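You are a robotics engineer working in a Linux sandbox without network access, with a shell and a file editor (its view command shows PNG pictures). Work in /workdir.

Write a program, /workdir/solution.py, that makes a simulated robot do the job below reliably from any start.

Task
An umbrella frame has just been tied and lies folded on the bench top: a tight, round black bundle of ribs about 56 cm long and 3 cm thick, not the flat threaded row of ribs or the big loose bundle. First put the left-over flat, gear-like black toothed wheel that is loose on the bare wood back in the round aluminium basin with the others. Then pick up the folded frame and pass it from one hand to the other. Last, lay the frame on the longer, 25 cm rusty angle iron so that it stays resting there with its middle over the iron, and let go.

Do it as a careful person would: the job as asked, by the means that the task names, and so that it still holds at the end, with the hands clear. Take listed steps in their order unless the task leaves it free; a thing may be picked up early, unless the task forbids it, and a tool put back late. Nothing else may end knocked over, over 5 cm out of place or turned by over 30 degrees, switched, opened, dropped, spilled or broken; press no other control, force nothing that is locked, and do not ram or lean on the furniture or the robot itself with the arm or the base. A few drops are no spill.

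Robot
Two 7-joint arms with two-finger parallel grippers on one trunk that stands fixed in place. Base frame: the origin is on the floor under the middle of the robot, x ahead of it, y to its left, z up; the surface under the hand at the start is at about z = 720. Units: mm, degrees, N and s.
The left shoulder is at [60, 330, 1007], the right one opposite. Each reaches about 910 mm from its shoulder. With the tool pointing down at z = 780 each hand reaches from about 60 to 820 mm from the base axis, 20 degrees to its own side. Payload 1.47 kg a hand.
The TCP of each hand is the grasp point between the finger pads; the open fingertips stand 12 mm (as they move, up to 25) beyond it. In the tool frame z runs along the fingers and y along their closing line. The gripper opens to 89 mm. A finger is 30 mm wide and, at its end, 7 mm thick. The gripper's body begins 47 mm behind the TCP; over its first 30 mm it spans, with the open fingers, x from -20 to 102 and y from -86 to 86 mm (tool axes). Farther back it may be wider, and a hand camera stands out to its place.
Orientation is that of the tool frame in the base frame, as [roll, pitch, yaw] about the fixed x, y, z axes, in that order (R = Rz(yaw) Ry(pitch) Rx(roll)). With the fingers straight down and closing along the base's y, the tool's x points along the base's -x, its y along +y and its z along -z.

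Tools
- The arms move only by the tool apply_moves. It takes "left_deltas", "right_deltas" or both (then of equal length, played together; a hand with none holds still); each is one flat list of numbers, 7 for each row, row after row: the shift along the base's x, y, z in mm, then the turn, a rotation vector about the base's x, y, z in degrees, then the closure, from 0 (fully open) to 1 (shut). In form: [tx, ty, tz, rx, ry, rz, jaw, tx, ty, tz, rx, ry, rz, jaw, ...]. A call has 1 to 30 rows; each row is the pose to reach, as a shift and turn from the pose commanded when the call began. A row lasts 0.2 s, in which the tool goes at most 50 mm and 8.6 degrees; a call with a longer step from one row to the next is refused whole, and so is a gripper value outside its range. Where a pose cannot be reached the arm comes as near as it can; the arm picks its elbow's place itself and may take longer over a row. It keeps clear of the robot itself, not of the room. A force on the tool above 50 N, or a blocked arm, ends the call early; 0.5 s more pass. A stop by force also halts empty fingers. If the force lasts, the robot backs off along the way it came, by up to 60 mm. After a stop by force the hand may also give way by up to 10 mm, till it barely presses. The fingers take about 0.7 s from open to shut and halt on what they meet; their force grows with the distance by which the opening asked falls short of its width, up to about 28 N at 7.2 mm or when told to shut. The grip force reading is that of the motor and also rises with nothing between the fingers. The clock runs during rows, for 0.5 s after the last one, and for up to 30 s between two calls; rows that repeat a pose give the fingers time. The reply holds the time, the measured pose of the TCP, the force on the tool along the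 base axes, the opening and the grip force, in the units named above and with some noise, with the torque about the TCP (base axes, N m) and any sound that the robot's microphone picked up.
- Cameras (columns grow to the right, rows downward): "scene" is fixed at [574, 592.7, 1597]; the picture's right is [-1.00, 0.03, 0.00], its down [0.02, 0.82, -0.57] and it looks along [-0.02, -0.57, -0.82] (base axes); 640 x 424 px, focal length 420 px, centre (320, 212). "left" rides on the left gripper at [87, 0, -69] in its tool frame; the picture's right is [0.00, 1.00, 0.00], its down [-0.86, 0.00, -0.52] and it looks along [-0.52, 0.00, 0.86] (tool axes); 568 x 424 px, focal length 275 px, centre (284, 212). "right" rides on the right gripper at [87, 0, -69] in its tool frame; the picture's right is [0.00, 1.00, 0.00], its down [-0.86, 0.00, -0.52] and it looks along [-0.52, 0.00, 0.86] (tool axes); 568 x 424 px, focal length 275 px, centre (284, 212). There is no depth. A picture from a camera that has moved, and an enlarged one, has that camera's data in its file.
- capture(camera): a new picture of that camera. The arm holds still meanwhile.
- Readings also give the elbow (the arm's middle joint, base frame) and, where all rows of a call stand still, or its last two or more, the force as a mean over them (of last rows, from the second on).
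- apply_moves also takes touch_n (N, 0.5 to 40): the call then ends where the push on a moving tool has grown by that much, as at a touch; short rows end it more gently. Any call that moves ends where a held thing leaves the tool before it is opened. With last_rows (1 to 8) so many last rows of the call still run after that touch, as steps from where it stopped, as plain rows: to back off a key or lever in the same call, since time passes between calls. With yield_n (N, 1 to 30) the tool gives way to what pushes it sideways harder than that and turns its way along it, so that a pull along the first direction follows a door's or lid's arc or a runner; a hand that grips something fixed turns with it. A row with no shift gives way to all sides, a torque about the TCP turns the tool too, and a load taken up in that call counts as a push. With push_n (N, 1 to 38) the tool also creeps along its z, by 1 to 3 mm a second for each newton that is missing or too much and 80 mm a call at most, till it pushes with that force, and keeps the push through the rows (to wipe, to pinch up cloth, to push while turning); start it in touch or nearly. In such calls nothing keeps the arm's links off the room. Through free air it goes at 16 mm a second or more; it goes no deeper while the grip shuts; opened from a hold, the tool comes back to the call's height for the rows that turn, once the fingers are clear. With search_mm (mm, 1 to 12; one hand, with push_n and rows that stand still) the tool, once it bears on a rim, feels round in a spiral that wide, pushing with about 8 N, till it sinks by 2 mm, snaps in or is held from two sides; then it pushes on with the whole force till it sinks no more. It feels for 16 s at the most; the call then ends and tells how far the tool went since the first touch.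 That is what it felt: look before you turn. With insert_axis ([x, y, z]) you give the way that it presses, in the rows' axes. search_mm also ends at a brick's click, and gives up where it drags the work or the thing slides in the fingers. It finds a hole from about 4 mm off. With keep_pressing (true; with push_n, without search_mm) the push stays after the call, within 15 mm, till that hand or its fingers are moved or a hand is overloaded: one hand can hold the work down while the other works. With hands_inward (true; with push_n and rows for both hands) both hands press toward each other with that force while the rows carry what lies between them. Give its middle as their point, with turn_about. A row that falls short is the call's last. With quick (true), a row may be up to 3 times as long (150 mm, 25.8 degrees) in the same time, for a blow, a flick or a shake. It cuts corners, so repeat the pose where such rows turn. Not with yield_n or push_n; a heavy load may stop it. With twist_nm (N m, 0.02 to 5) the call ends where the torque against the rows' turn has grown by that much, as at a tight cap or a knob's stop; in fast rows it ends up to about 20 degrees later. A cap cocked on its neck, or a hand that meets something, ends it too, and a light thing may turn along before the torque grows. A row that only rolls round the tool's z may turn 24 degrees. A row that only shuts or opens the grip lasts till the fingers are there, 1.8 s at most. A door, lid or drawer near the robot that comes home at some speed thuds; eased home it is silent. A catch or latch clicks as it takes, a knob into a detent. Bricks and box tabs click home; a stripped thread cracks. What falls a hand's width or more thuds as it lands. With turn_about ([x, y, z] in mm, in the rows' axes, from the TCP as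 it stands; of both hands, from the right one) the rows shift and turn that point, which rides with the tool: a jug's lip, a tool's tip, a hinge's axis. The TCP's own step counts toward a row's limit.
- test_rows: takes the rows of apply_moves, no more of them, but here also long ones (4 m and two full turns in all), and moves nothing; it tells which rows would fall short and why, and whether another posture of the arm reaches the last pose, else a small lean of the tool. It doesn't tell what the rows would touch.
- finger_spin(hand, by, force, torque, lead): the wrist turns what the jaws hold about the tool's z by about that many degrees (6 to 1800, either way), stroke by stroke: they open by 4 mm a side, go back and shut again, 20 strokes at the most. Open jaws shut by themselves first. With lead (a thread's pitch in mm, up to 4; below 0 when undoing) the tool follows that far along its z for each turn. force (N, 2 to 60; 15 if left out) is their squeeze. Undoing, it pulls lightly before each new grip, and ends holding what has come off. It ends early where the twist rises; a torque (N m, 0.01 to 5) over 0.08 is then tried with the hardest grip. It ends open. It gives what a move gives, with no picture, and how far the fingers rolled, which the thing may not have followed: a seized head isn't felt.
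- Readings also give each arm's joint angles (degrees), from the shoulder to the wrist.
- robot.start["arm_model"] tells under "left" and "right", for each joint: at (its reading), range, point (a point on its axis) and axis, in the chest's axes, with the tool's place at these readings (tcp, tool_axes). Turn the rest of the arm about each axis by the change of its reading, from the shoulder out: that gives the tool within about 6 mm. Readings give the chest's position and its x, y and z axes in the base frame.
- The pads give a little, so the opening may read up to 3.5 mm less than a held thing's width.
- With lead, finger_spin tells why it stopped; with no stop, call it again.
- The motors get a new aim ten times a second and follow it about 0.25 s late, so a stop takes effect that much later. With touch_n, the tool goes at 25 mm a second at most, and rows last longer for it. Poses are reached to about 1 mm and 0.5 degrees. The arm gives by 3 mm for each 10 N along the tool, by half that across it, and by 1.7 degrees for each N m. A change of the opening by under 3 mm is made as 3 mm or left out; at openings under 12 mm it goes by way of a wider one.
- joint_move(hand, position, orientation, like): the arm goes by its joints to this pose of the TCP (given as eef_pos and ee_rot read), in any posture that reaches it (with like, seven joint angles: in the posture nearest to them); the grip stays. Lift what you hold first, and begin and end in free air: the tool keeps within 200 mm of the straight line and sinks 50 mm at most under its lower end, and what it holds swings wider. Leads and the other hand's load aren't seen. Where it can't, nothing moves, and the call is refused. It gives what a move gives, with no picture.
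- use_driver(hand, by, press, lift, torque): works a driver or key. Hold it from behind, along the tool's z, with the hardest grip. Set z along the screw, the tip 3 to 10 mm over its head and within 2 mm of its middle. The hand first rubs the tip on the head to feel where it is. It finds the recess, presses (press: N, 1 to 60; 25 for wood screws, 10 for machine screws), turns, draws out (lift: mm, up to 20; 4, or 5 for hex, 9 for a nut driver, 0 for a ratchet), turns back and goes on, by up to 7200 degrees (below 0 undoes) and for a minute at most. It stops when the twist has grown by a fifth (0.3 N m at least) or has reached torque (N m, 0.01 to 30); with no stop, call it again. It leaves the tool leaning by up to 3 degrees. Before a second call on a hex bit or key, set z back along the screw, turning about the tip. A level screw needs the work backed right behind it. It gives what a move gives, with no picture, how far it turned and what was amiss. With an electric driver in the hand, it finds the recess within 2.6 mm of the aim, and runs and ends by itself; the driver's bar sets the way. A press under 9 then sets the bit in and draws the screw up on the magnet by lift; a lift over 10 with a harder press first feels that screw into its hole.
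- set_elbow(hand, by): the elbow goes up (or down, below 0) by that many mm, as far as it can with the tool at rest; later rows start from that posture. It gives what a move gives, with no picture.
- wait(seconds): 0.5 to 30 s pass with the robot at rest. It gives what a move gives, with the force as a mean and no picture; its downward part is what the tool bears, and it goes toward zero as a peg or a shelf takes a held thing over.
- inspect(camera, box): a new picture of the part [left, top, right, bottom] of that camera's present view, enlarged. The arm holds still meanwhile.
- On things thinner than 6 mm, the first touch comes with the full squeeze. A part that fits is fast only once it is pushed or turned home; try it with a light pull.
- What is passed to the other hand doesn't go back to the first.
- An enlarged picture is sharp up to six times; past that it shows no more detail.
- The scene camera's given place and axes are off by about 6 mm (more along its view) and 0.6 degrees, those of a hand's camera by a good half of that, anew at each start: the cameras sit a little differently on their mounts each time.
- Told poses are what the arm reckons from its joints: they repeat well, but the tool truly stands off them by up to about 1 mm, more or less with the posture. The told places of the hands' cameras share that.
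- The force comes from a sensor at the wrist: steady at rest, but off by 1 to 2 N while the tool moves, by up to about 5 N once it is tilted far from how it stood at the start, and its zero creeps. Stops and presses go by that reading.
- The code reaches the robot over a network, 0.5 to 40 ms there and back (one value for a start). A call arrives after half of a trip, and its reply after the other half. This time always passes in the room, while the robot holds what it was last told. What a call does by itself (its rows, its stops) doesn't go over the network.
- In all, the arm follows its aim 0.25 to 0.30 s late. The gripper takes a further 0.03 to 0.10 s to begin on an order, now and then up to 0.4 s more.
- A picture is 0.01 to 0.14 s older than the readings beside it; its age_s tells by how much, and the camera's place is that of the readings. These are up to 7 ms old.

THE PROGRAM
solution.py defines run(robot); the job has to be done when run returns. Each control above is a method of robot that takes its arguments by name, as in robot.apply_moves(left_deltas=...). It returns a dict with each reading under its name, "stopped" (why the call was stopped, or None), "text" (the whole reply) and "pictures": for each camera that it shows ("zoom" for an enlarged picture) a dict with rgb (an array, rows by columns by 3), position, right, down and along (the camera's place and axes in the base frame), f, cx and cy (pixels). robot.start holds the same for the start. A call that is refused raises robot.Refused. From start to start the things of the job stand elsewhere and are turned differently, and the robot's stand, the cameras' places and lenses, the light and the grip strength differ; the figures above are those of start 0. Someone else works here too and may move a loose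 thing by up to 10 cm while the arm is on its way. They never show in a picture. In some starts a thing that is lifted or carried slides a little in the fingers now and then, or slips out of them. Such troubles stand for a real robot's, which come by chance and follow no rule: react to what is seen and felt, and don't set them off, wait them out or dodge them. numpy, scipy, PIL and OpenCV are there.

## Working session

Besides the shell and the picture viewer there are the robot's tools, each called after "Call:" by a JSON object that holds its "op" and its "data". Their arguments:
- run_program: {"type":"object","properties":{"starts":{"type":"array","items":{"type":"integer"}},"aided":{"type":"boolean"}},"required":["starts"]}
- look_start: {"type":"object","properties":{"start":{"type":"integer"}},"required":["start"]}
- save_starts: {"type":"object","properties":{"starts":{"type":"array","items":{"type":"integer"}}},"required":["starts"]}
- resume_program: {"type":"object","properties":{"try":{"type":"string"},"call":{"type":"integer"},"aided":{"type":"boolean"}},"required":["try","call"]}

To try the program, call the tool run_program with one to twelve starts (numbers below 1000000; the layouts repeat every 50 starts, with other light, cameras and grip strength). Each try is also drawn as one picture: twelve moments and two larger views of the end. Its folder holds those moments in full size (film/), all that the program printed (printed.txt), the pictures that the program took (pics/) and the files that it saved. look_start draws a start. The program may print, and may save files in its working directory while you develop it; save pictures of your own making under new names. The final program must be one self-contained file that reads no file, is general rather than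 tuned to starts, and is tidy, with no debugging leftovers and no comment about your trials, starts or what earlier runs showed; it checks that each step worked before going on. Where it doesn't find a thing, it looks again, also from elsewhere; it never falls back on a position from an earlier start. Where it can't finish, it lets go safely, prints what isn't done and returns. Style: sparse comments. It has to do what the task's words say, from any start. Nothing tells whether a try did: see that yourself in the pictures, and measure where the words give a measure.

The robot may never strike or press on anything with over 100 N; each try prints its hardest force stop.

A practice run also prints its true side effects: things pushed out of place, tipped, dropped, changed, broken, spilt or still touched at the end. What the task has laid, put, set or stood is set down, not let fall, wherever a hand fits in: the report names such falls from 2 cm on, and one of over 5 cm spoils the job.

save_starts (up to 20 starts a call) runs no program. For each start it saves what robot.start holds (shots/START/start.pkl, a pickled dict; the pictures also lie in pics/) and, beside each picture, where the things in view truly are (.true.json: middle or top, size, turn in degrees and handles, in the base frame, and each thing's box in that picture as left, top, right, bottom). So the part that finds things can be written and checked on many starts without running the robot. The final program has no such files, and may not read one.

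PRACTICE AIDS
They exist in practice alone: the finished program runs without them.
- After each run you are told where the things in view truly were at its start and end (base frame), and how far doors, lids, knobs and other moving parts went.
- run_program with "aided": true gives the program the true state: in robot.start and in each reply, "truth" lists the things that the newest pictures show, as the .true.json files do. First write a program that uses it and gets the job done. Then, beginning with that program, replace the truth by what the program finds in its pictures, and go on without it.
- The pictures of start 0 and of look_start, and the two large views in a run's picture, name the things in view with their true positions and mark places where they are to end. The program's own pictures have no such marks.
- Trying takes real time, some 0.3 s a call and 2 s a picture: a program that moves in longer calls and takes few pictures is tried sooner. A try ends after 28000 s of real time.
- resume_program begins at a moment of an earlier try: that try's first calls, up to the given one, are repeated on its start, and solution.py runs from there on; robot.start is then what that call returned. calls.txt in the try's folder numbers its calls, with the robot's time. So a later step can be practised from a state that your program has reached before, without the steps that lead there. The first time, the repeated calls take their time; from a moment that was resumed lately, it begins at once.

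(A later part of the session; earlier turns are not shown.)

```bash
cd /workdir; ls; ls dev; cat dev/mk.sh; wc -l dev/p*.py
```

```text
dev
pics
runs
shots
solution.py
start0
common.py
explib.py
final.py
g0.png
g1.png
g2.png
mk.sh
p1_vision.py
p2_plan.py
p3_arms.py
p4_job.py
p9_debug.py
t2.py
t3.py
tv.py
cd /workdir/dev
cat p1_vision.py p2_plan.py p3_arms.py p4_job.py > final.py
if [ "$1" = final ]; then cp final.py ../solution.py; else cat final.py p9_debug.py $1 > ../solution.py; fi
python3 -c "import ast;ast.parse(open('/workdir/solution.py').read())"
  341 dev/p1_vision.py
  200 dev/p2_plan.py
  141 dev/p3_arms.py
  335 dev/p4_job.py
   62 dev/p9_debug.py
 1079 total
```

```bash
cd /workdir; cat dev/p1_vision.py
```

```text
"""Put the loose wheel in the basin, hand the folded frame over and lay it across the angle iron."""
from collections import namedtuple

import cv2
import numpy as np
from scipy.optimize import least_squares, minimize
from scipy.spatial.transform import Rotation

BENCH = 720.0
WHEEL_R, WHEEL_H = 12.0, 13.0
BASIN_R, BASIN_H, PILE_H = 160.0, 60.0, 37.0
FRAME_HALF, FRAME_R = 280.0, 13.0
IRON_HALF, IRON_H = 120.5, 28.0
AREA = (140.0, 1160.0, -860.0, 660.0)
UP = np.array([0.0, 0.0, 1.0])

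Rod = namedtuple("Rod", "middle axis")
Pose = namedtuple("Pose", "point axes")


class Failure(Exception):
    pass


def unit(v):
    return v / np.linalg.norm(v)


def heading(yaw, rise=0.0):
    yaw, rise = np.radians([yaw, rise])
    return np.array([np.cos(yaw) * np.cos(rise), np.sin(yaw) * np.cos(rise), np.sin(rise)])


def bearing(v):
    return float(np.degrees(np.arctan2(v[1], v[0])))


def elevation(v):
    return float(np.degrees(np.arcsin(np.clip(unit(v)[2], -1, 1))))


def wrap(angle):
    return (angle + 180.0) % 360.0 - 180.0


def flat_distance(a, b):
    return np.linalg.norm(np.asarray(a)[..., :2] - np.asarray(b)[..., :2], axis=-1)


def rod_distance(points, rod, half):
    """Distance in plan from points to a rod's centre line."""
    offset = np.asarray(points)[..., :2] - rod.middle[:2]
    way = unit(rod.axis[:2])
    along = np.clip(offset @ way, -half, half)
    return np.linalg.norm(offset - along[..., None] * way, axis=-1)


def fingertip(opening):
    """How far the fingertips stand beyond the TCP; they swing on 55 mm links."""
    return np.sqrt(55.0 ** 2 - (opening / 2 - 9.0) ** 2) - 30.0


# ---------------------------------------------------------------- seeing

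def plane(height, cell, area=AREA):
    x, y = np.meshgrid(np.arange(area[0], area[1], cell), np.arange(area[2], area[3], cell), indexing="ij")
    return np.dstack([x, y, np.full(x.shape, BENCH + height)])


def around(point, reach):
    return point[0] - reach, point[0] + reach, point[1] - reach, point[1] + reach


def ring(inner, outer):
    n = int(np.ceil(outer))
    r = np.hypot(*np.mgrid[-n:n + 1, -n:n + 1])
    return ((r >= inner) & (r <= outer)).astype(np.float32)


def mean_under(kernel, value, weight, least):
    """Weighted mean under a sliding kernel; it fades where less than `least` of the kernel is seen."""
    kernel = kernel / kernel.sum()
    total, seen = (cv2.filter2D(m.astype(np.float32), -1, kernel, borderType=cv2.BORDER_CONSTANT)
                   for m in (value * weight, weight))
    return total / np.maximum(seen, least)


def peak(score):
    return np.unravel_index(np.argmax(score), score.shape)


class View:
    """A picture as maps: tone is 1 on wood, about 0.5 on rusty iron and 0 on black or grey things."""

    WOOD_WARMTH = 0.55

    def __init__(self, picture, hand=None, wood=None):
        self.position = np.asarray(picture["position"], float)
        self.axes = np.array([picture["right"], picture["down"], picture["along"]], float)
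        self.f, self.centre = picture["f"], np.array([picture["cx"], picture["cy"]]) - 0.5
        self.error = 3.0 if hand else 12.0
        rgb = cv2.GaussianBlur(picture["rgb"].astype(np.float32), (0, 0), 0.8) + 4.0
        self.clear = np.ones(rgb.shape[:2], np.float32)
        if hand:
            self.hide_fingers(*hand)
        warmth = np.log(rgb[..., 0] / rgb[..., 2])
        redness = np.log(rgb[..., 0] / rgb[..., 1])
        light = rgb.mean(axis=2)
        self.wood = wood or self.wood_colour(warmth, redness, light)
        self.tone = 1 + (warmth - self.wood[0]) / self.WOOD_WARMTH
        self.redness = redness - self.wood[1]
        self.light = light / self.wood[2]
        self.colour = (np.abs(self.tone) * self.light).astype(np.float32)

    def wood_colour(self, warmth, redness, light):
        points = plane(0, 8, (300, 850, -550, 100))
        seen = self.sample(self.clear, points) > 0.99
        warmth, redness, light = (self.sample(m, points)[seen] for m in (warmth, redness, light))
        warm = warmth > np.percentile(warmth, 85) - 0.2
        pale = warm & (light >= np.percentile(light[warm], 70))
        return tuple(float(np.median(m[pale])) for m in (warmth, redness, light))

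    def hide_fingers(self, tcp, axes, opening):
        tip = fingertip(opening) + 3
        for side in (-1, 1):
            corners = [(x, side * (opening / 2 + y), z) for x in (-18, 18)
                       for y, z in ((-2, tip), (10, tip), (-2, -45), (45, -45))]
            outline = cv2.convexHull(self.pixels(tcp + np.array(corners) @ axes.T).astype(np.int32))
            cv2.fillConvexPoly(self.clear, outline, 0.0)

    def pixels(self, points):
        local = (points - self.position) @ self.axes.T
        pixels = self.centre + self.f * local[..., :2] / np.maximum(local[..., 2:], 1e-3)
        return np.clip(pixels, -9000, 9000).astype(np.float32)

    def sample(self, image, points):
        pixels = self.pixels(points)
        return cv2.remap(image, pixels[..., 0], pixels[..., 1], cv2.INTER_LINEAR)

    def thin_black(self, points, cell):
        """How fully narrow black things cover the coloured ground, and where that can be told."""
        seen = self.sample(self.clear, points) > 0.99
        colour = self.sample(self.colour, points) * seen
        disc = ring(0, 24 / cell).astype(np.uint8)
        ground = cv2.morphologyEx(cv2.blur(colour, (3, 3)), cv2.MORPH_CLOSE, disc)
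        known = seen & (ground > 0.2 * self.sample(self.light, points).clip(0.6, None))
        cover = np.clip((1 - colour / np.maximum(ground, 1e-3) - 0.15) / 0.65, 0, 1)
        return cover * known, known.astype(np.float32)

    def bare(self, points):
        """Where the top is bare wood, pale or stained red."""
        tone, redness, light = (self.sample(m, points) for m in (self.tone, self.redness, self.light))
        wood = (tone > 0.68) & (tone < 1.6) & (redness > -0.1) & ((light > 0.5) | (redness > 0.05))
        return wood & (self.sample(self.clear, points) > 0.99)

    def iron_evidence(self):
        """+1 on what looks like rusty iron, -1 on wood, 0 on whatever may hide either."""
        tone = cv2.GaussianBlur(self.tone, (0, 0), 0.8)
        evidence = np.interp(tone, [0.12, 0.28, 0.6, 0.82], [0, 1, 1, -1])
        return (evidence * self.clear * (self.light > 0.25)).astype(np.float32)


def best_bar(value, cell, length, width, margin, contrast):
    """Score, cell and yaw of the bar-shaped patch of a plan map that stands out most from its margin."""
    reach = int((length / 2 + 60) / cell)
    x, y = np.mgrid[-reach:reach + 1, -reach:reach + 1] * cell
    best = (-np.inf, None, None)
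    for yaw in np.arange(0, 180, 3.0):
        c, s, _ = heading(yaw)
        beyond, beside = np.abs(x * c + y * s) - length / 2, np.abs(y * c - x * s) - width / 2
        inside = (beyond <= 0) & (beside <= 0)
        flanks = (beyond <= 0) & (beside >= margin[0]) & (beside <= margin[1])
        ends = (beside <= 0) & (beyond >= margin[0]) & (beyond <= 2 * margin[1])
        kernel = inside / inside.sum() - contrast[0] * flanks / flanks.sum() - contrast[1] * ends / ends.sum()
        score = cv2.filter2D(value.astype(np.float32), -1, kernel.astype(np.float32), borderType=cv2.BORDER_CONSTANT)
        at = peak(score)
        if score[at] > best[0]:
            best = (float(score[at]), at, yaw)
    return best


def find_basin(views):
    """The middle of the bright rim round the dark heap."""
    cell = 4.0
    points = plane(BASIN_H, cell)
    rim, heap = ring(148 / cell, 158 / cell), ring(0, 115 / cell)
    total, count = 0, 0
    for view in views:
        seen = view.sample(view.clear, points)
        grey = np.abs(view.sample(view.tone, points)) < 0.45
        light = view.sample(view.light, points)
        total = total + np.stack([grey & (light > 0.75), grey & (light < 0.6)]) * seen
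        count = count + seen
    shares, seen = total / np.maximum(count, 1e-3), np.minimum(count, 1)
    score = mean_under(rim, shares[0], seen, 0.5) * mean_under(heap, shares[1], seen, 0.5)
    at = peak(score)
    return points[at] if score[at] > 0.3 else None


def find_wheels(view, basin, frame, area=AREA, cell=2.0):
    """Wheel-sized black discs with bare wood round them, as (score, middle), the best first."""
    points = plane(WHEEL_H / 2, cell, area)
    cover, known = view.thin_black(points, cell)
    seen = (view.sample(view.clear, points) > 0.99) & (flat_distance(points, basin) > BASIN_R - 10)
    if frame is not None:
        seen &= rod_distance(points, frame, FRAME_HALF) > FRAME_R + 3
    disc, halo = ring(0, 11 / cell), ring(19 / cell, 28 / cell)
    tone = view.sample(view.tone, points)
    open_ground = known * (1 - cover) * (tone > 0.3) * (tone < 1.35)
    score = mean_under(disc, cover, seen, 0.9) * mean_under(halo, open_ground, seen, 0.5) ** 2
    found = []
    for _ in range(3):
        at = peak(score)
        if score[at] < 0.4:
            break
        middle = points[at]
        for _ in range(3):
            weight = cover * seen * (flat_distance(points, middle) < 18)
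            middle = np.tensordot(weight, points, 2) / weight.sum()
        found.append((float(score[at]), middle))
        score[flat_distance(points, middle) < 40] = 0
    return found


def find_iron(views, near=None):
    """The angle iron's ridge, from a fit of its two faces to the pictures."""
    cell = 4.0
    area = AREA if near is None else around(near, 280)
    points = plane(IRON_H / 3, cell, area)
    maps = [view.iron_evidence() for view in views]
    evidence = np.array([view.sample(m, points) for view, m in zip(views, maps)])
    evidence = evidence.sum(axis=0) / np.maximum(np.abs(evidence).sum(axis=0), 1)
    score, at, yaw = best_bar(evidence, cell, 2 * IRON_HALF, 44, (16, 28), (0.25, 0.25))
    if score < (1.1 if near is None else 0.7):
        return None
    along, across = np.meshgrid(np.linspace(-IRON_HALF, IRON_HALF, 121), np.linspace(-27.5, 27.5, 28))

    def misfit(pose):
        axis, side = heading(pose[2]), heading(pose[2] + 90)
        middle = np.array([pose[0], pose[1], BENCH + IRON_H])
        faces = middle + along[..., None] * axis + across[..., None] * side - np.abs(across)[..., None] * UP
        normals = np.sign(across)[..., None] * side + UP
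        total = 0.0
        for view, image in zip(views, maps):
            sight = view.position - middle
            facing = np.maximum(normals @ unit(sight), 0)
            total -= (view.sample(image, faces) * facing).mean() * 1e6 / (sight @ sight) / view.error
        return total

    pose = np.array([*points[at][:2], yaw])
    for step in (8.0, 3.0):
        simplex = np.vstack([pose, pose + np.diag([step, step, step / 3])])
        pose = minimize(misfit, pose, method="Nelder-Mead",
                        options={"initial_simplex": simplex, "xatol": 0.1, "fatol": 1e-3}).x
    return Rod(np.array([pose[0], pose[1], BENCH + IRON_H]), heading(pose[2]))


def search_frame(views, height=FRAME_R):
    """A first guess at the frame: the long, narrow, solid black bar at about this height."""
    cell = 4.0
    points = plane(height, cell)
    cover, known = np.sum([view.thin_black(points, cell) for view in views], axis=0)
    cover = cover / np.maximum(known, 1)
    score, at, yaw = best_bar(cover, cell, 2 * FRAME_HALF, 18, (8, 17), (1, 0))
    return score, Rod(points[at], heading(yaw))


def trace_frame(view, guess, leeway):
    """Points on the frame's line in one picture, and those of its two ends that show."""
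    cell = 2.0
    side = unit(np.cross(guess.axis, guess.middle - view.position))
    along, across = np.arange(-440, 441, cell), np.arange(-leeway - 50, leeway + 51, cell)

    def strip(shift, slope, across):
        offsets = across[None, :] + shift + slope * along[:, None]
        return guess.middle + along[:, None, None] * guess.axis + offsets[..., None] * side

    cover, _ = view.thin_black(strip(0, 0, across), cell)
    bars = cv2.filter2D(cover.astype(np.float32), -1, np.float32([[-1] * 4 + [0] * 4 + [1] * 9 + [0] * 4 + [-1] * 4]) / 9)
    rows = np.flatnonzero(np.abs(along) <= FRAME_HALF)
    shift, slope = np.meshgrid(np.arange(-leeway, leeway + 1, cell), np.arange(-leeway, leeway + 1, 4.0) / FRAME_HALF)
    columns = np.rint((shift[..., None] + slope[..., None] * along[rows] - across[0]) / cell).astype(int)
    at = peak(bars[rows, columns.clip(0, len(across) - 1)].sum(axis=-1))
    shift, slope = shift[at], slope[at]
    across = np.arange(-50, 51, cell)
    core, flanks = np.abs(across) <= 18, (np.abs(across) > 20) & (np.abs(across) < 30)
    for _ in range(2):
        cover, known = view.thin_black(strip(shift, slope, across), cell)
        width = cover[:, core].sum(axis=1) * cell
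        visible = known[:, np.abs(across) <= 20].min(axis=1) > 0
        solid = visible & (width > 13) & (cover[:, flanks].mean(axis=1) < 0.25)
        if solid.sum() * cell < 70:
            return None
        centres = (cover[solid][:, core] @ across[core]) * cell / width[solid]
        more_slope, more_shift = np.polyfit(along[solid], centres, 1)
        shift, slope = shift + more_shift, slope + more_slope
    line = strip(shift, slope, np.zeros(1))[:, 0]
    filled = cv2.blur(cover[:, np.abs(across) <= 4].mean(axis=1, keepdims=True), (1, 3))[:, 0] > 0.4
    ends = {}
    for sign in (-1, 1):
        order = np.arange(len(along))[::sign]
        for k in range(len(along) - 10, len(along) // 2 + 40, -1):
            inner, outer = order[k - 35:k + 1], order[k + 1:k + 9]
            if filled[order[k]] and solid[inner].mean() > 0.55 and not filled[outer].any():
                if visible[order[k - 10:k + 9]].all():
                    ends[sign] = line[order[k]] + sign * guess.axis * cell / 2
                break
    return line[np.flatnonzero(solid)[[0, -1]]], ends


def fit_frame(views, guess, prior, leeway=40):
    """The frame in space from its traces; prior(rod) gives scaled residuals of what else is known.

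    Returns the rod and whether an end was seen, or None if it isn't in the pictures.
    """
    rod = guess
    for _ in range(2):
        traces = [(view, trace_frame(view, rod, leeway)) for view in views]
        traces = [(view, *trace) for view, trace in traces if trace]
        if not traces:
            return None

        def residuals(p):
            trial = Rod(p[:3], heading(p[3], p[4]))
            out = [*prior(trial), *(trial.middle - guess.middle) / 300]
            for view, line, ends in traces:
                normal = unit(np.cross(trial.axis, trial.middle - view.position))
                out += [(point - trial.middle) @ normal / view.error for point in line]
                for sign, point in ends.items():
                    end = trial.middle + sign * FRAME_HALF * trial.axis - view.position
                    out.append(end @ np.cross(normal, unit(point - view.position)) / (1.5 * view.error))
            return out

        p = least_squares(residuals, [*rod.middle, bearing(rod.axis), elevation(rod.axis)],
                          loss="soft_l1", x_scale=[1, 1, 1, 0.2, 0.2]).x
        rod, leeway = Rod(p[:3], heading(p[3], p[4])), 24
    return rod, any(ends for _, _, ends in traces)


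def on_bench(rod):
    return [(rod.middle[2] + sign * FRAME_HALF * rod.axis[2] - BENCH - FRAME_R) / 2 for sign in (-1, 1)]
```

```bash
cd /workdir; cat dev/p2_plan.py dev/p3_arms.py
```

```text
# ---------------------------------------------------------------- planning

SHOULDERS = {"left": np.array([60.0, 330.0, 1007.0]), "right": np.array([60.0, -330.0, 1007.0])}
SIDE = {"left": 1, "right": -1}
OTHER = {"left": "right", "right": "left"}
REACH = 626.0
WHEEL_OPENING, FRAME_OPENING = 46.0, 48.0
GRIP_OFFSET, GRIP_DEPTH = 70.0, 7.0
OVERHANG = 9.0


def tool(yaw, pitch=0.0, roll=0.0):
    return Rotation.from_euler("xyz", [180 + roll, pitch, yaw], degrees=True).as_matrix()


def raised(pose, by):
    return Pose(pose.point + by * UP, pose.axes)


def stretch(hand, pose):
    """Distance from the shoulder to the wrist."""
    arm = pose.point - 247 * pose.axes[:, 2] - SHOULDERS[hand]
    along = arm @ pose.axes[:, 2]
    return float(np.hypot(along, np.sqrt(max(arm @ arm - along ** 2, 0)) - 76))


def twist(hand, pose):
    """Roughly the last joint's angle; its dead zone is where the camera side faces the shoulder."""
    return wrap(bearing(pose.axes[:, 0]) - bearing(pose.point - SHOULDERS[hand]))


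def hand_outline(pose, opening):
    """Points on the underside of the fingers, the body and the camera."""
    tip, half = fingertip(opening), opening / 2
    points = [(x, side * y, z) for x in (-15, 0, 15) for side in (-1, 1)
              for y, z in ((half, tip), (half + 7, tip), (half + 14, tip - 18), (half + 28, -15), (half + 42, -47))]
    points += [(x, y, -47) for x in (60, 102) for y in (-20, 20)]
    return pose.point + np.array(points) @ pose.axes.T


def lowest_tip(pose, opening):
    corners = [(x, side * (opening / 2 + 3), fingertip(opening)) for x in (-15, 15) for side in (-1, 1)]
    return float((pose.point + np.array(corners) @ pose.axes.T)[:, 2].min())


def to_tool(rod, pose):
    axis = rod.axis @ pose.axes
    return Rod((rod.middle - pose.point) @ pose.axes, -axis if axis[0] > 0 else axis)


def from_tool(grip, pose):
    return Rod(pose.point + pose.axes @ grip.middle, pose.axes @ grip.axis)


def holding_pose(grip, rod, roll=0.0):
    """The hand's pose that puts a held frame at rod, whose axis points from the hand to the middle."""
    own = unit(np.cross([0, 0, 1], -grip.axis))
    level = Rotation.from_rotvec(rod.axis * roll, degrees=True).apply(unit(np.cross(UP, rod.axis)))
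    axes = (np.array([rod.axis, level, np.cross(rod.axis, level)]).T
            @ np.array([grip.axis, own, np.cross(grip.axis, own)]))
    return Pose(rod.middle - axes @ grip.middle, axes)


def gripping_pose(rod, offset, pitch=0.0, roll=0.0):
    """The hand's pose round the frame, offset from its middle against its axis, clear of the bench."""
    axis = heading(180, 0) @ Rotation.from_euler("y", pitch, degrees=True).as_matrix()
    pose = holding_pose(Rod(np.array([0, 0, GRIP_DEPTH]) + offset * axis, axis), rod, roll)
    short = BENCH + 2.5 - min(lowest_tip(pose, width) for width in (2 * FRAME_R, FRAME_OPENING))
    return Pose(pose.point + max(short, 0) / pose.axes[2, 2] * pose.axes[:, 2], pose.axes)


class Bench:
    """What stands on the bench, as heights with sloping skirts."""

    CELL, SLOPE, CLUTTER = 4.0, 2.0, 55.0

    def __init__(self):
        self.points = plane(0, self.CELL)
        self.flat = np.zeros(self.points.shape[:2], bool)
        self.clutter, self.front = None, None
        self.basin = self.frame = self.iron = None

    def chart(self, views, wheel=None):
        for view in views:
            cloth = (view.sample(view.tone, self.points) < -0.6) & (view.sample(view.light, self.points) > 0.3)
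            self.flat |= view.bare(self.points) | cloth
        for rod, half, radius in ((self.frame, FRAME_HALF, 26), (self.iron, IRON_HALF, 46)):
            if rod is not None:
                self.flat |= rod_distance(self.points, rod, half) < radius
        if wheel is not None:
            self.flat |= flat_distance(self.points, wheel) < 22
        flat = cv2.morphologyEx(self.flat.astype(np.uint8), cv2.MORPH_CLOSE, np.ones((2, 2), np.uint8))
        first = int(np.argmax(flat.sum(axis=1) * self.CELL > 300))
        self.front = self.points[first, 0, 0]
        flat[:first + 2] = 1
        gap = cv2.distanceTransform(flat, cv2.DIST_L2, 5) * self.CELL
        self.clutter = np.maximum(self.CLUTTER - 1.5 * self.SLOPE * gap, 0)

    def height(self, points, frame=True, iron=True):
        cells = np.rint((points[:, :2] - [AREA[0], AREA[2]]) / self.CELL).astype(int)
        heights = [self.clutter[tuple(cells.clip(0, np.array(self.clutter.shape) - 1).T)],
                   np.where(points[:, 0] < self.front, 25.0, 0.0)]
        shapes = [(300, flat_distance(points, shoulder) - 85, 10) for shoulder in SHOULDERS.values()]
        shapes += [(300, points[:, 0] - 80, 10), (BASIN_H + 8, flat_distance(points, self.basin) - BASIN_R, 3)]
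        if frame and self.frame is not None:
            rise = (points[:, :2] - self.frame.middle[:2]) @ self.frame.axis[:2] * self.frame.axis[2]
            top = self.frame.middle[2] + rise + FRAME_R - BENCH
            shapes.append((top, rod_distance(points, self.frame, FRAME_HALF) - FRAME_R, self.SLOPE))
        if iron and self.iron is not None:
            shapes.append((IRON_H + 2, rod_distance(points, self.iron, IRON_HALF), 1))
        heights += [top - slope * np.maximum(distance, 0) for top, distance, slope in shapes]
        return BENCH + np.max(heights, axis=0)

    def intrusion(self, points, **things):
        depth = np.maximum(self.height(points, **things) - points[:, 2], 0)
        return float(depth.max() + 2 * depth.mean())


def strain(hand, pose):
    """A cost for poses near the end of the arm's reach or of the wrist's turn."""
    far = max(stretch(hand, pose), stretch(hand, raised(pose, 60))) - REACH
    return (max(far + 25, 0) / 25) ** 2 + 2 * max(far, 0) + (max(abs(twist(hand, pose)) - 150, 0) / 12) ** 2


def pinch_pose(point, yaw, pitch):
    """The fingers round a wheel that rests at this point."""
    pose = Pose(point, tool(yaw, pitch))
    lift = point[2] + 2.0 - lowest_tip(pose, 2 * WHEEL_R)
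    centre = point + WHEEL_H / 2 * UP
    return Pose(centre + (lift - WHEEL_H / 2) / pose.axes[2, 2] * pose.axes[:, 2], pose.axes)


def wheel_grasps(bench, hand, wheel):
    """(cost, pose) for ways to pinch the wheel; the hand leans only so that both tips stay level."""
    options = []
    for yaw in range(-180, 180, 10):
        for pitch in (0, -8, 8, -16, 16, -23, 23, -30, 30):
            pose = pinch_pose(np.array([wheel[0], wheel[1], BENCH]), yaw, pitch)
            cost = strain(hand, pose) + (pitch / 14) ** 2 + bench.intrusion(hand_outline(pose, WHEEL_OPENING)) / 2
            options.append((cost, pose))
    return options


def basin_poses(bench, hand):
    """(cost, pose) for ways to set the wheel on the heap."""
    options = []
    inward = heading(bearing(SHOULDERS[hand] - bench.basin))
    for off_centre in (0, 35, 70):
        spot = np.array([*bench.basin[:2], BENCH + PILE_H]) + off_centre * inward
        for yaw in range(-180, 180, 10):
            for pitch in (0, -8, 8, -16, 16, -23, 23):
                pose = pinch_pose(spot, yaw, pitch)
                options.append((strain(hand, pose) + (pitch / 14) ** 2 + (off_centre / 70) ** 2, pose))
    return options


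def frame_grasps(bench, hand, passing):
    """(cost, pose) for ways to take the frame where it lies."""
    options = []
    for sign in (-1, 1):
        rod = Rod(bench.frame.middle, sign * bench.frame.axis)
        for offset in (GRIP_OFFSET, GRIP_OFFSET - 15, GRIP_OFFSET + 15, GRIP_OFFSET + 30):
            for pitch in (0, 8, 16):
                for roll in (0, -8, 8, -16, 16):
                    pose = gripping_pose(rod, offset, pitch, roll)
                    cost = strain(hand, pose) + ((offset - GRIP_OFFSET) / 20) ** 2 + (pitch / 8) ** 2 + (roll / 8) ** 2
                    cost += bench.intrusion(hand_outline(pose, FRAME_OPENING), frame=False) / 3
                    if passing:
                        cost += 2 * (1 + SIDE[hand] * rod.axis[1])
                    options.append((cost, pose))
    return options


def resting_rod(iron, shift, skew, way):
    """The frame across the ridge, its middle just on the side whose end lies on the bench; axis uphill."""
    rise = np.degrees(np.arcsin(IRON_H / (FRAME_HALF + OVERHANG - 10)))
    axis = heading(bearing(iron.axis) + 90 * way + skew, rise)
    return Rod(iron.middle + shift * iron.axis + FRAME_R * UP - OVERHANG * axis, axis)


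def lay_options(bench, hand, grip):
    """(cost, pose, (shift, skew, way), sign, roll) for ways to lay the held frame across the iron."""
    stations = np.linspace(-FRAME_HALF - 12, FRAME_HALF + 12, 40)[:, None]
    options = []
    for shift in (0, -20, 20, -40, 40, -60, 60):
        for skew in range(-50, 51, 5):
            for way in (-1, 1):
                rod = resting_rod(bench.iron, shift, skew, way)
                side = heading(bearing(rod.axis) + 90)
                belly = np.vstack([rod.middle + stations * rod.axis + across * side for across in (-20, 0, 20)])
                cost = (skew / 25) ** 2 + (skew / 42) ** 6 + (shift / 25) ** 2
                cost += bench.intrusion(belly - (FRAME_R - 2) * UP, frame=False, iron=False) / 4
                cost += 50 * (belly[0, 0] < bench.front + 20)
                for sign in (-1, 1):
                    for roll in (0, -8, 8, -16, 16):
                        pose = holding_pose(grip, Rod(rod.middle, sign * rod.axis), roll)
                        options.append((cost + strain(hand, pose) + (roll / 9) ** 2, pose, (shift, skew, way), sign, roll))
    return options


# ---------------------------------------------------------------- moving

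class Arms:
    def __init__(self, robot):
        self.robot = robot
        self.state = dict(robot.start)
        self.jaw = {hand: 1 - min(self.width(hand) / 89, 1) for hand in SIDE}
        self.wood = {}
        self.first_views = {camera: self.view(camera, picture) for camera, picture in robot.start["pictures"].items()}

    def view(self, camera, picture):
        hand = (*self.pose(camera), self.width(camera)) if camera in SIDE else None
        view = View(picture, hand, self.wood.get(camera))
        self.wood[camera] = view.wood
        return view

    def look(self, camera):
        return self.view(camera, self.robot.capture(camera=camera)["pictures"][camera])

    def pose(self, hand):
        axes = Rotation.from_euler("xyz", self.state[hand + "_ee_rot"], degrees=True).as_matrix()
        return Pose(np.array(self.state[hand + "_eef_pos"], float), axes)

    def width(self, hand):
        return self.state[hand + "_grip_width"]

    def yaw(self, hand):
        """The tool's yaw, counted on through full turns as the last joint has it."""
        pose = self.pose(hand)
        guess = bearing(pose.point - SHOULDERS[hand]) + SIDE[hand] * self.state[hand + "_joint angles"][6]
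        return guess + wrap(bearing(pose.axes[:, 0]) - guess)

    def yaw_for(self, hand, pose, start):
        """The pose's yaw within the wrist's range; in the dead zone, on the side nearer to start."""
        centre = bearing(pose.point - SHOULDERS[hand])
        angle = twist(hand, pose)
        return min((centre + angle + turn for turn in (-360, 0, 360) if abs(angle + turn) <= 188),
                   key=lambda yaw: abs(yaw - start))

    def turn_to(self, hand, pose):
        return abs(self.yaw_for(hand, pose, self.yaw(hand)) - self.yaw(hand))

    def path(self, hand, goals, step, turn):
        """Poses a row apart through the goals, eased at both ends of each leg."""
        here, yaw, poses = self.pose(hand), self.yaw(hand), []
        for goal in goals:
            angles = []
            for pose, pose_yaw in ((here, yaw), (goal, self.yaw_for(hand, goal, yaw))):
                roll, pitch, _ = Rotation.from_matrix(pose.axes).as_euler("xyz", degrees=True)
                angles.append(np.array([pose_yaw, pitch, wrap(roll - 180)]))
            change = angles[1] - angles[0]
            rows = max(np.linalg.norm(goal.point - here.point) / step, np.abs(change).sum() / turn)
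            speeds = np.ones(int(np.ceil(rows)) + 1)
            speeds[[0, -1]] = 0.5
            for part in np.cumsum(speeds) / speeds.sum():
                poses.append(Pose(here.point + part * (goal.point - here.point), tool(*(angles[0] + part * change))))
            here, yaw = goal, angles[1][0]
        return poses

    def rows(self, hand, poses):
        here, rows, last = self.pose(hand), [], np.zeros(3)
        for pose in poses:
            turn = Rotation.from_matrix(pose.axes @ here.axes.T).as_rotvec(degrees=True)
            if np.linalg.norm(turn - last) > 180:
                turn = turn - 360 * unit(turn)
            rows += [*(pose.point - here.point), *turn, self.jaw[hand]]
            last = turn
        return [float(value) for value in rows]

    def can_reach(self, hand, *goals):
        poses = self.path(hand, goals, 250, 40)
        reply = self.robot.test_rows(**{hand + "_deltas": self.rows(hand, poses[:30])})
        return not any("fall short" in key for key in reply)

    def follow(self, paths, **limits):
        """Runs the paths together; False if something stopped them."""
        length = max(len(poses) for poses in paths.values())
        paths = {hand: poses + poses[-1:] * (length - len(poses)) for hand, poses in paths.items()}
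        for first in range(0, length, 30):
            deltas = {hand + "_deltas": self.rows(hand, poses[first:first + 30]) for hand, poses in paths.items()}
            try:
                reply = self.robot.apply_moves(**deltas, **limits)
            except self.robot.Refused:
                return False
            self.state.update(reply)
            if reply["stopped"]:
                return False
        return True

    def is_at(self, hand, goal):
        pose = self.pose(hand)
        turn = Rotation.from_matrix(pose.axes @ goal.axes.T).magnitude()
        return np.linalg.norm(pose.point - goal.point) < 4 and np.degrees(turn) < 2.5

    def move(self, hand, *goals, opening=None, step=40.0, turn=7.5):
        if opening is not None:
            self.jaw[hand] = 1 - opening / 89
        return self.follow({hand: self.path(hand, goals, step, turn)}) and self.is_at(hand, goals[-1])

    def move_both(self, goals):
        return self.follow({hand: self.path(hand, [goal], 40, 7.5) for hand, goal in goals.items()})

    def feel(self, hand, goal, force, step=4.0):
        """Goes toward the goal; True if it touched something on the way."""
        return not self.follow({hand: self.path(hand, [goal], step, 2)}, touch_n=force)

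    def set_fingers(self, hand, opening):
        self.jaw[hand] = 1 - opening / 89
        self.state.update(self.robot.apply_moves(**{hand + "_deltas": [0, 0, 0, 0, 0, 0, self.jaw[hand]] * 3}))
        return self.width(hand)

    def settle(self, seconds=0.5):
        self.state.update(self.robot.wait(seconds=seconds))

    def route(self, hand, goal, height):
        """Up, over at this height or more, and down."""
        here = self.pose(hand)
        turning = self.turn_to(hand, goal) > 15
        if flat_distance(here.point, goal.point) < 20 and not turning:
            return [goal]
        ends = [raised(pose, max(height - pose.point[2], 0)) for pose in (here, goal)]
        return [*ends, goal]

    def choose(self, hand, options, height):
        """The cheapest of (cost, pose, ...) that the arm can get to."""
        options = sorted(options, key=lambda option: option[0])[:400]
        options.sort(key=lambda option: option[0] + self.turn_to(hand, option[1]) / 200)
        refused = []
        for option in options:
            pose = option[1]
            if any(abs(twist(hand, pose) - twist(hand, other)) < 8 and pose.axes[:, 2] @ other.axes[:, 2] > 0.995
                   for other in refused):
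                continue
            if self.can_reach(hand, *self.route(hand, pose, height)):
                return option
            refused.append(pose)
            if len(refused) == 12:
                break
        return None
```

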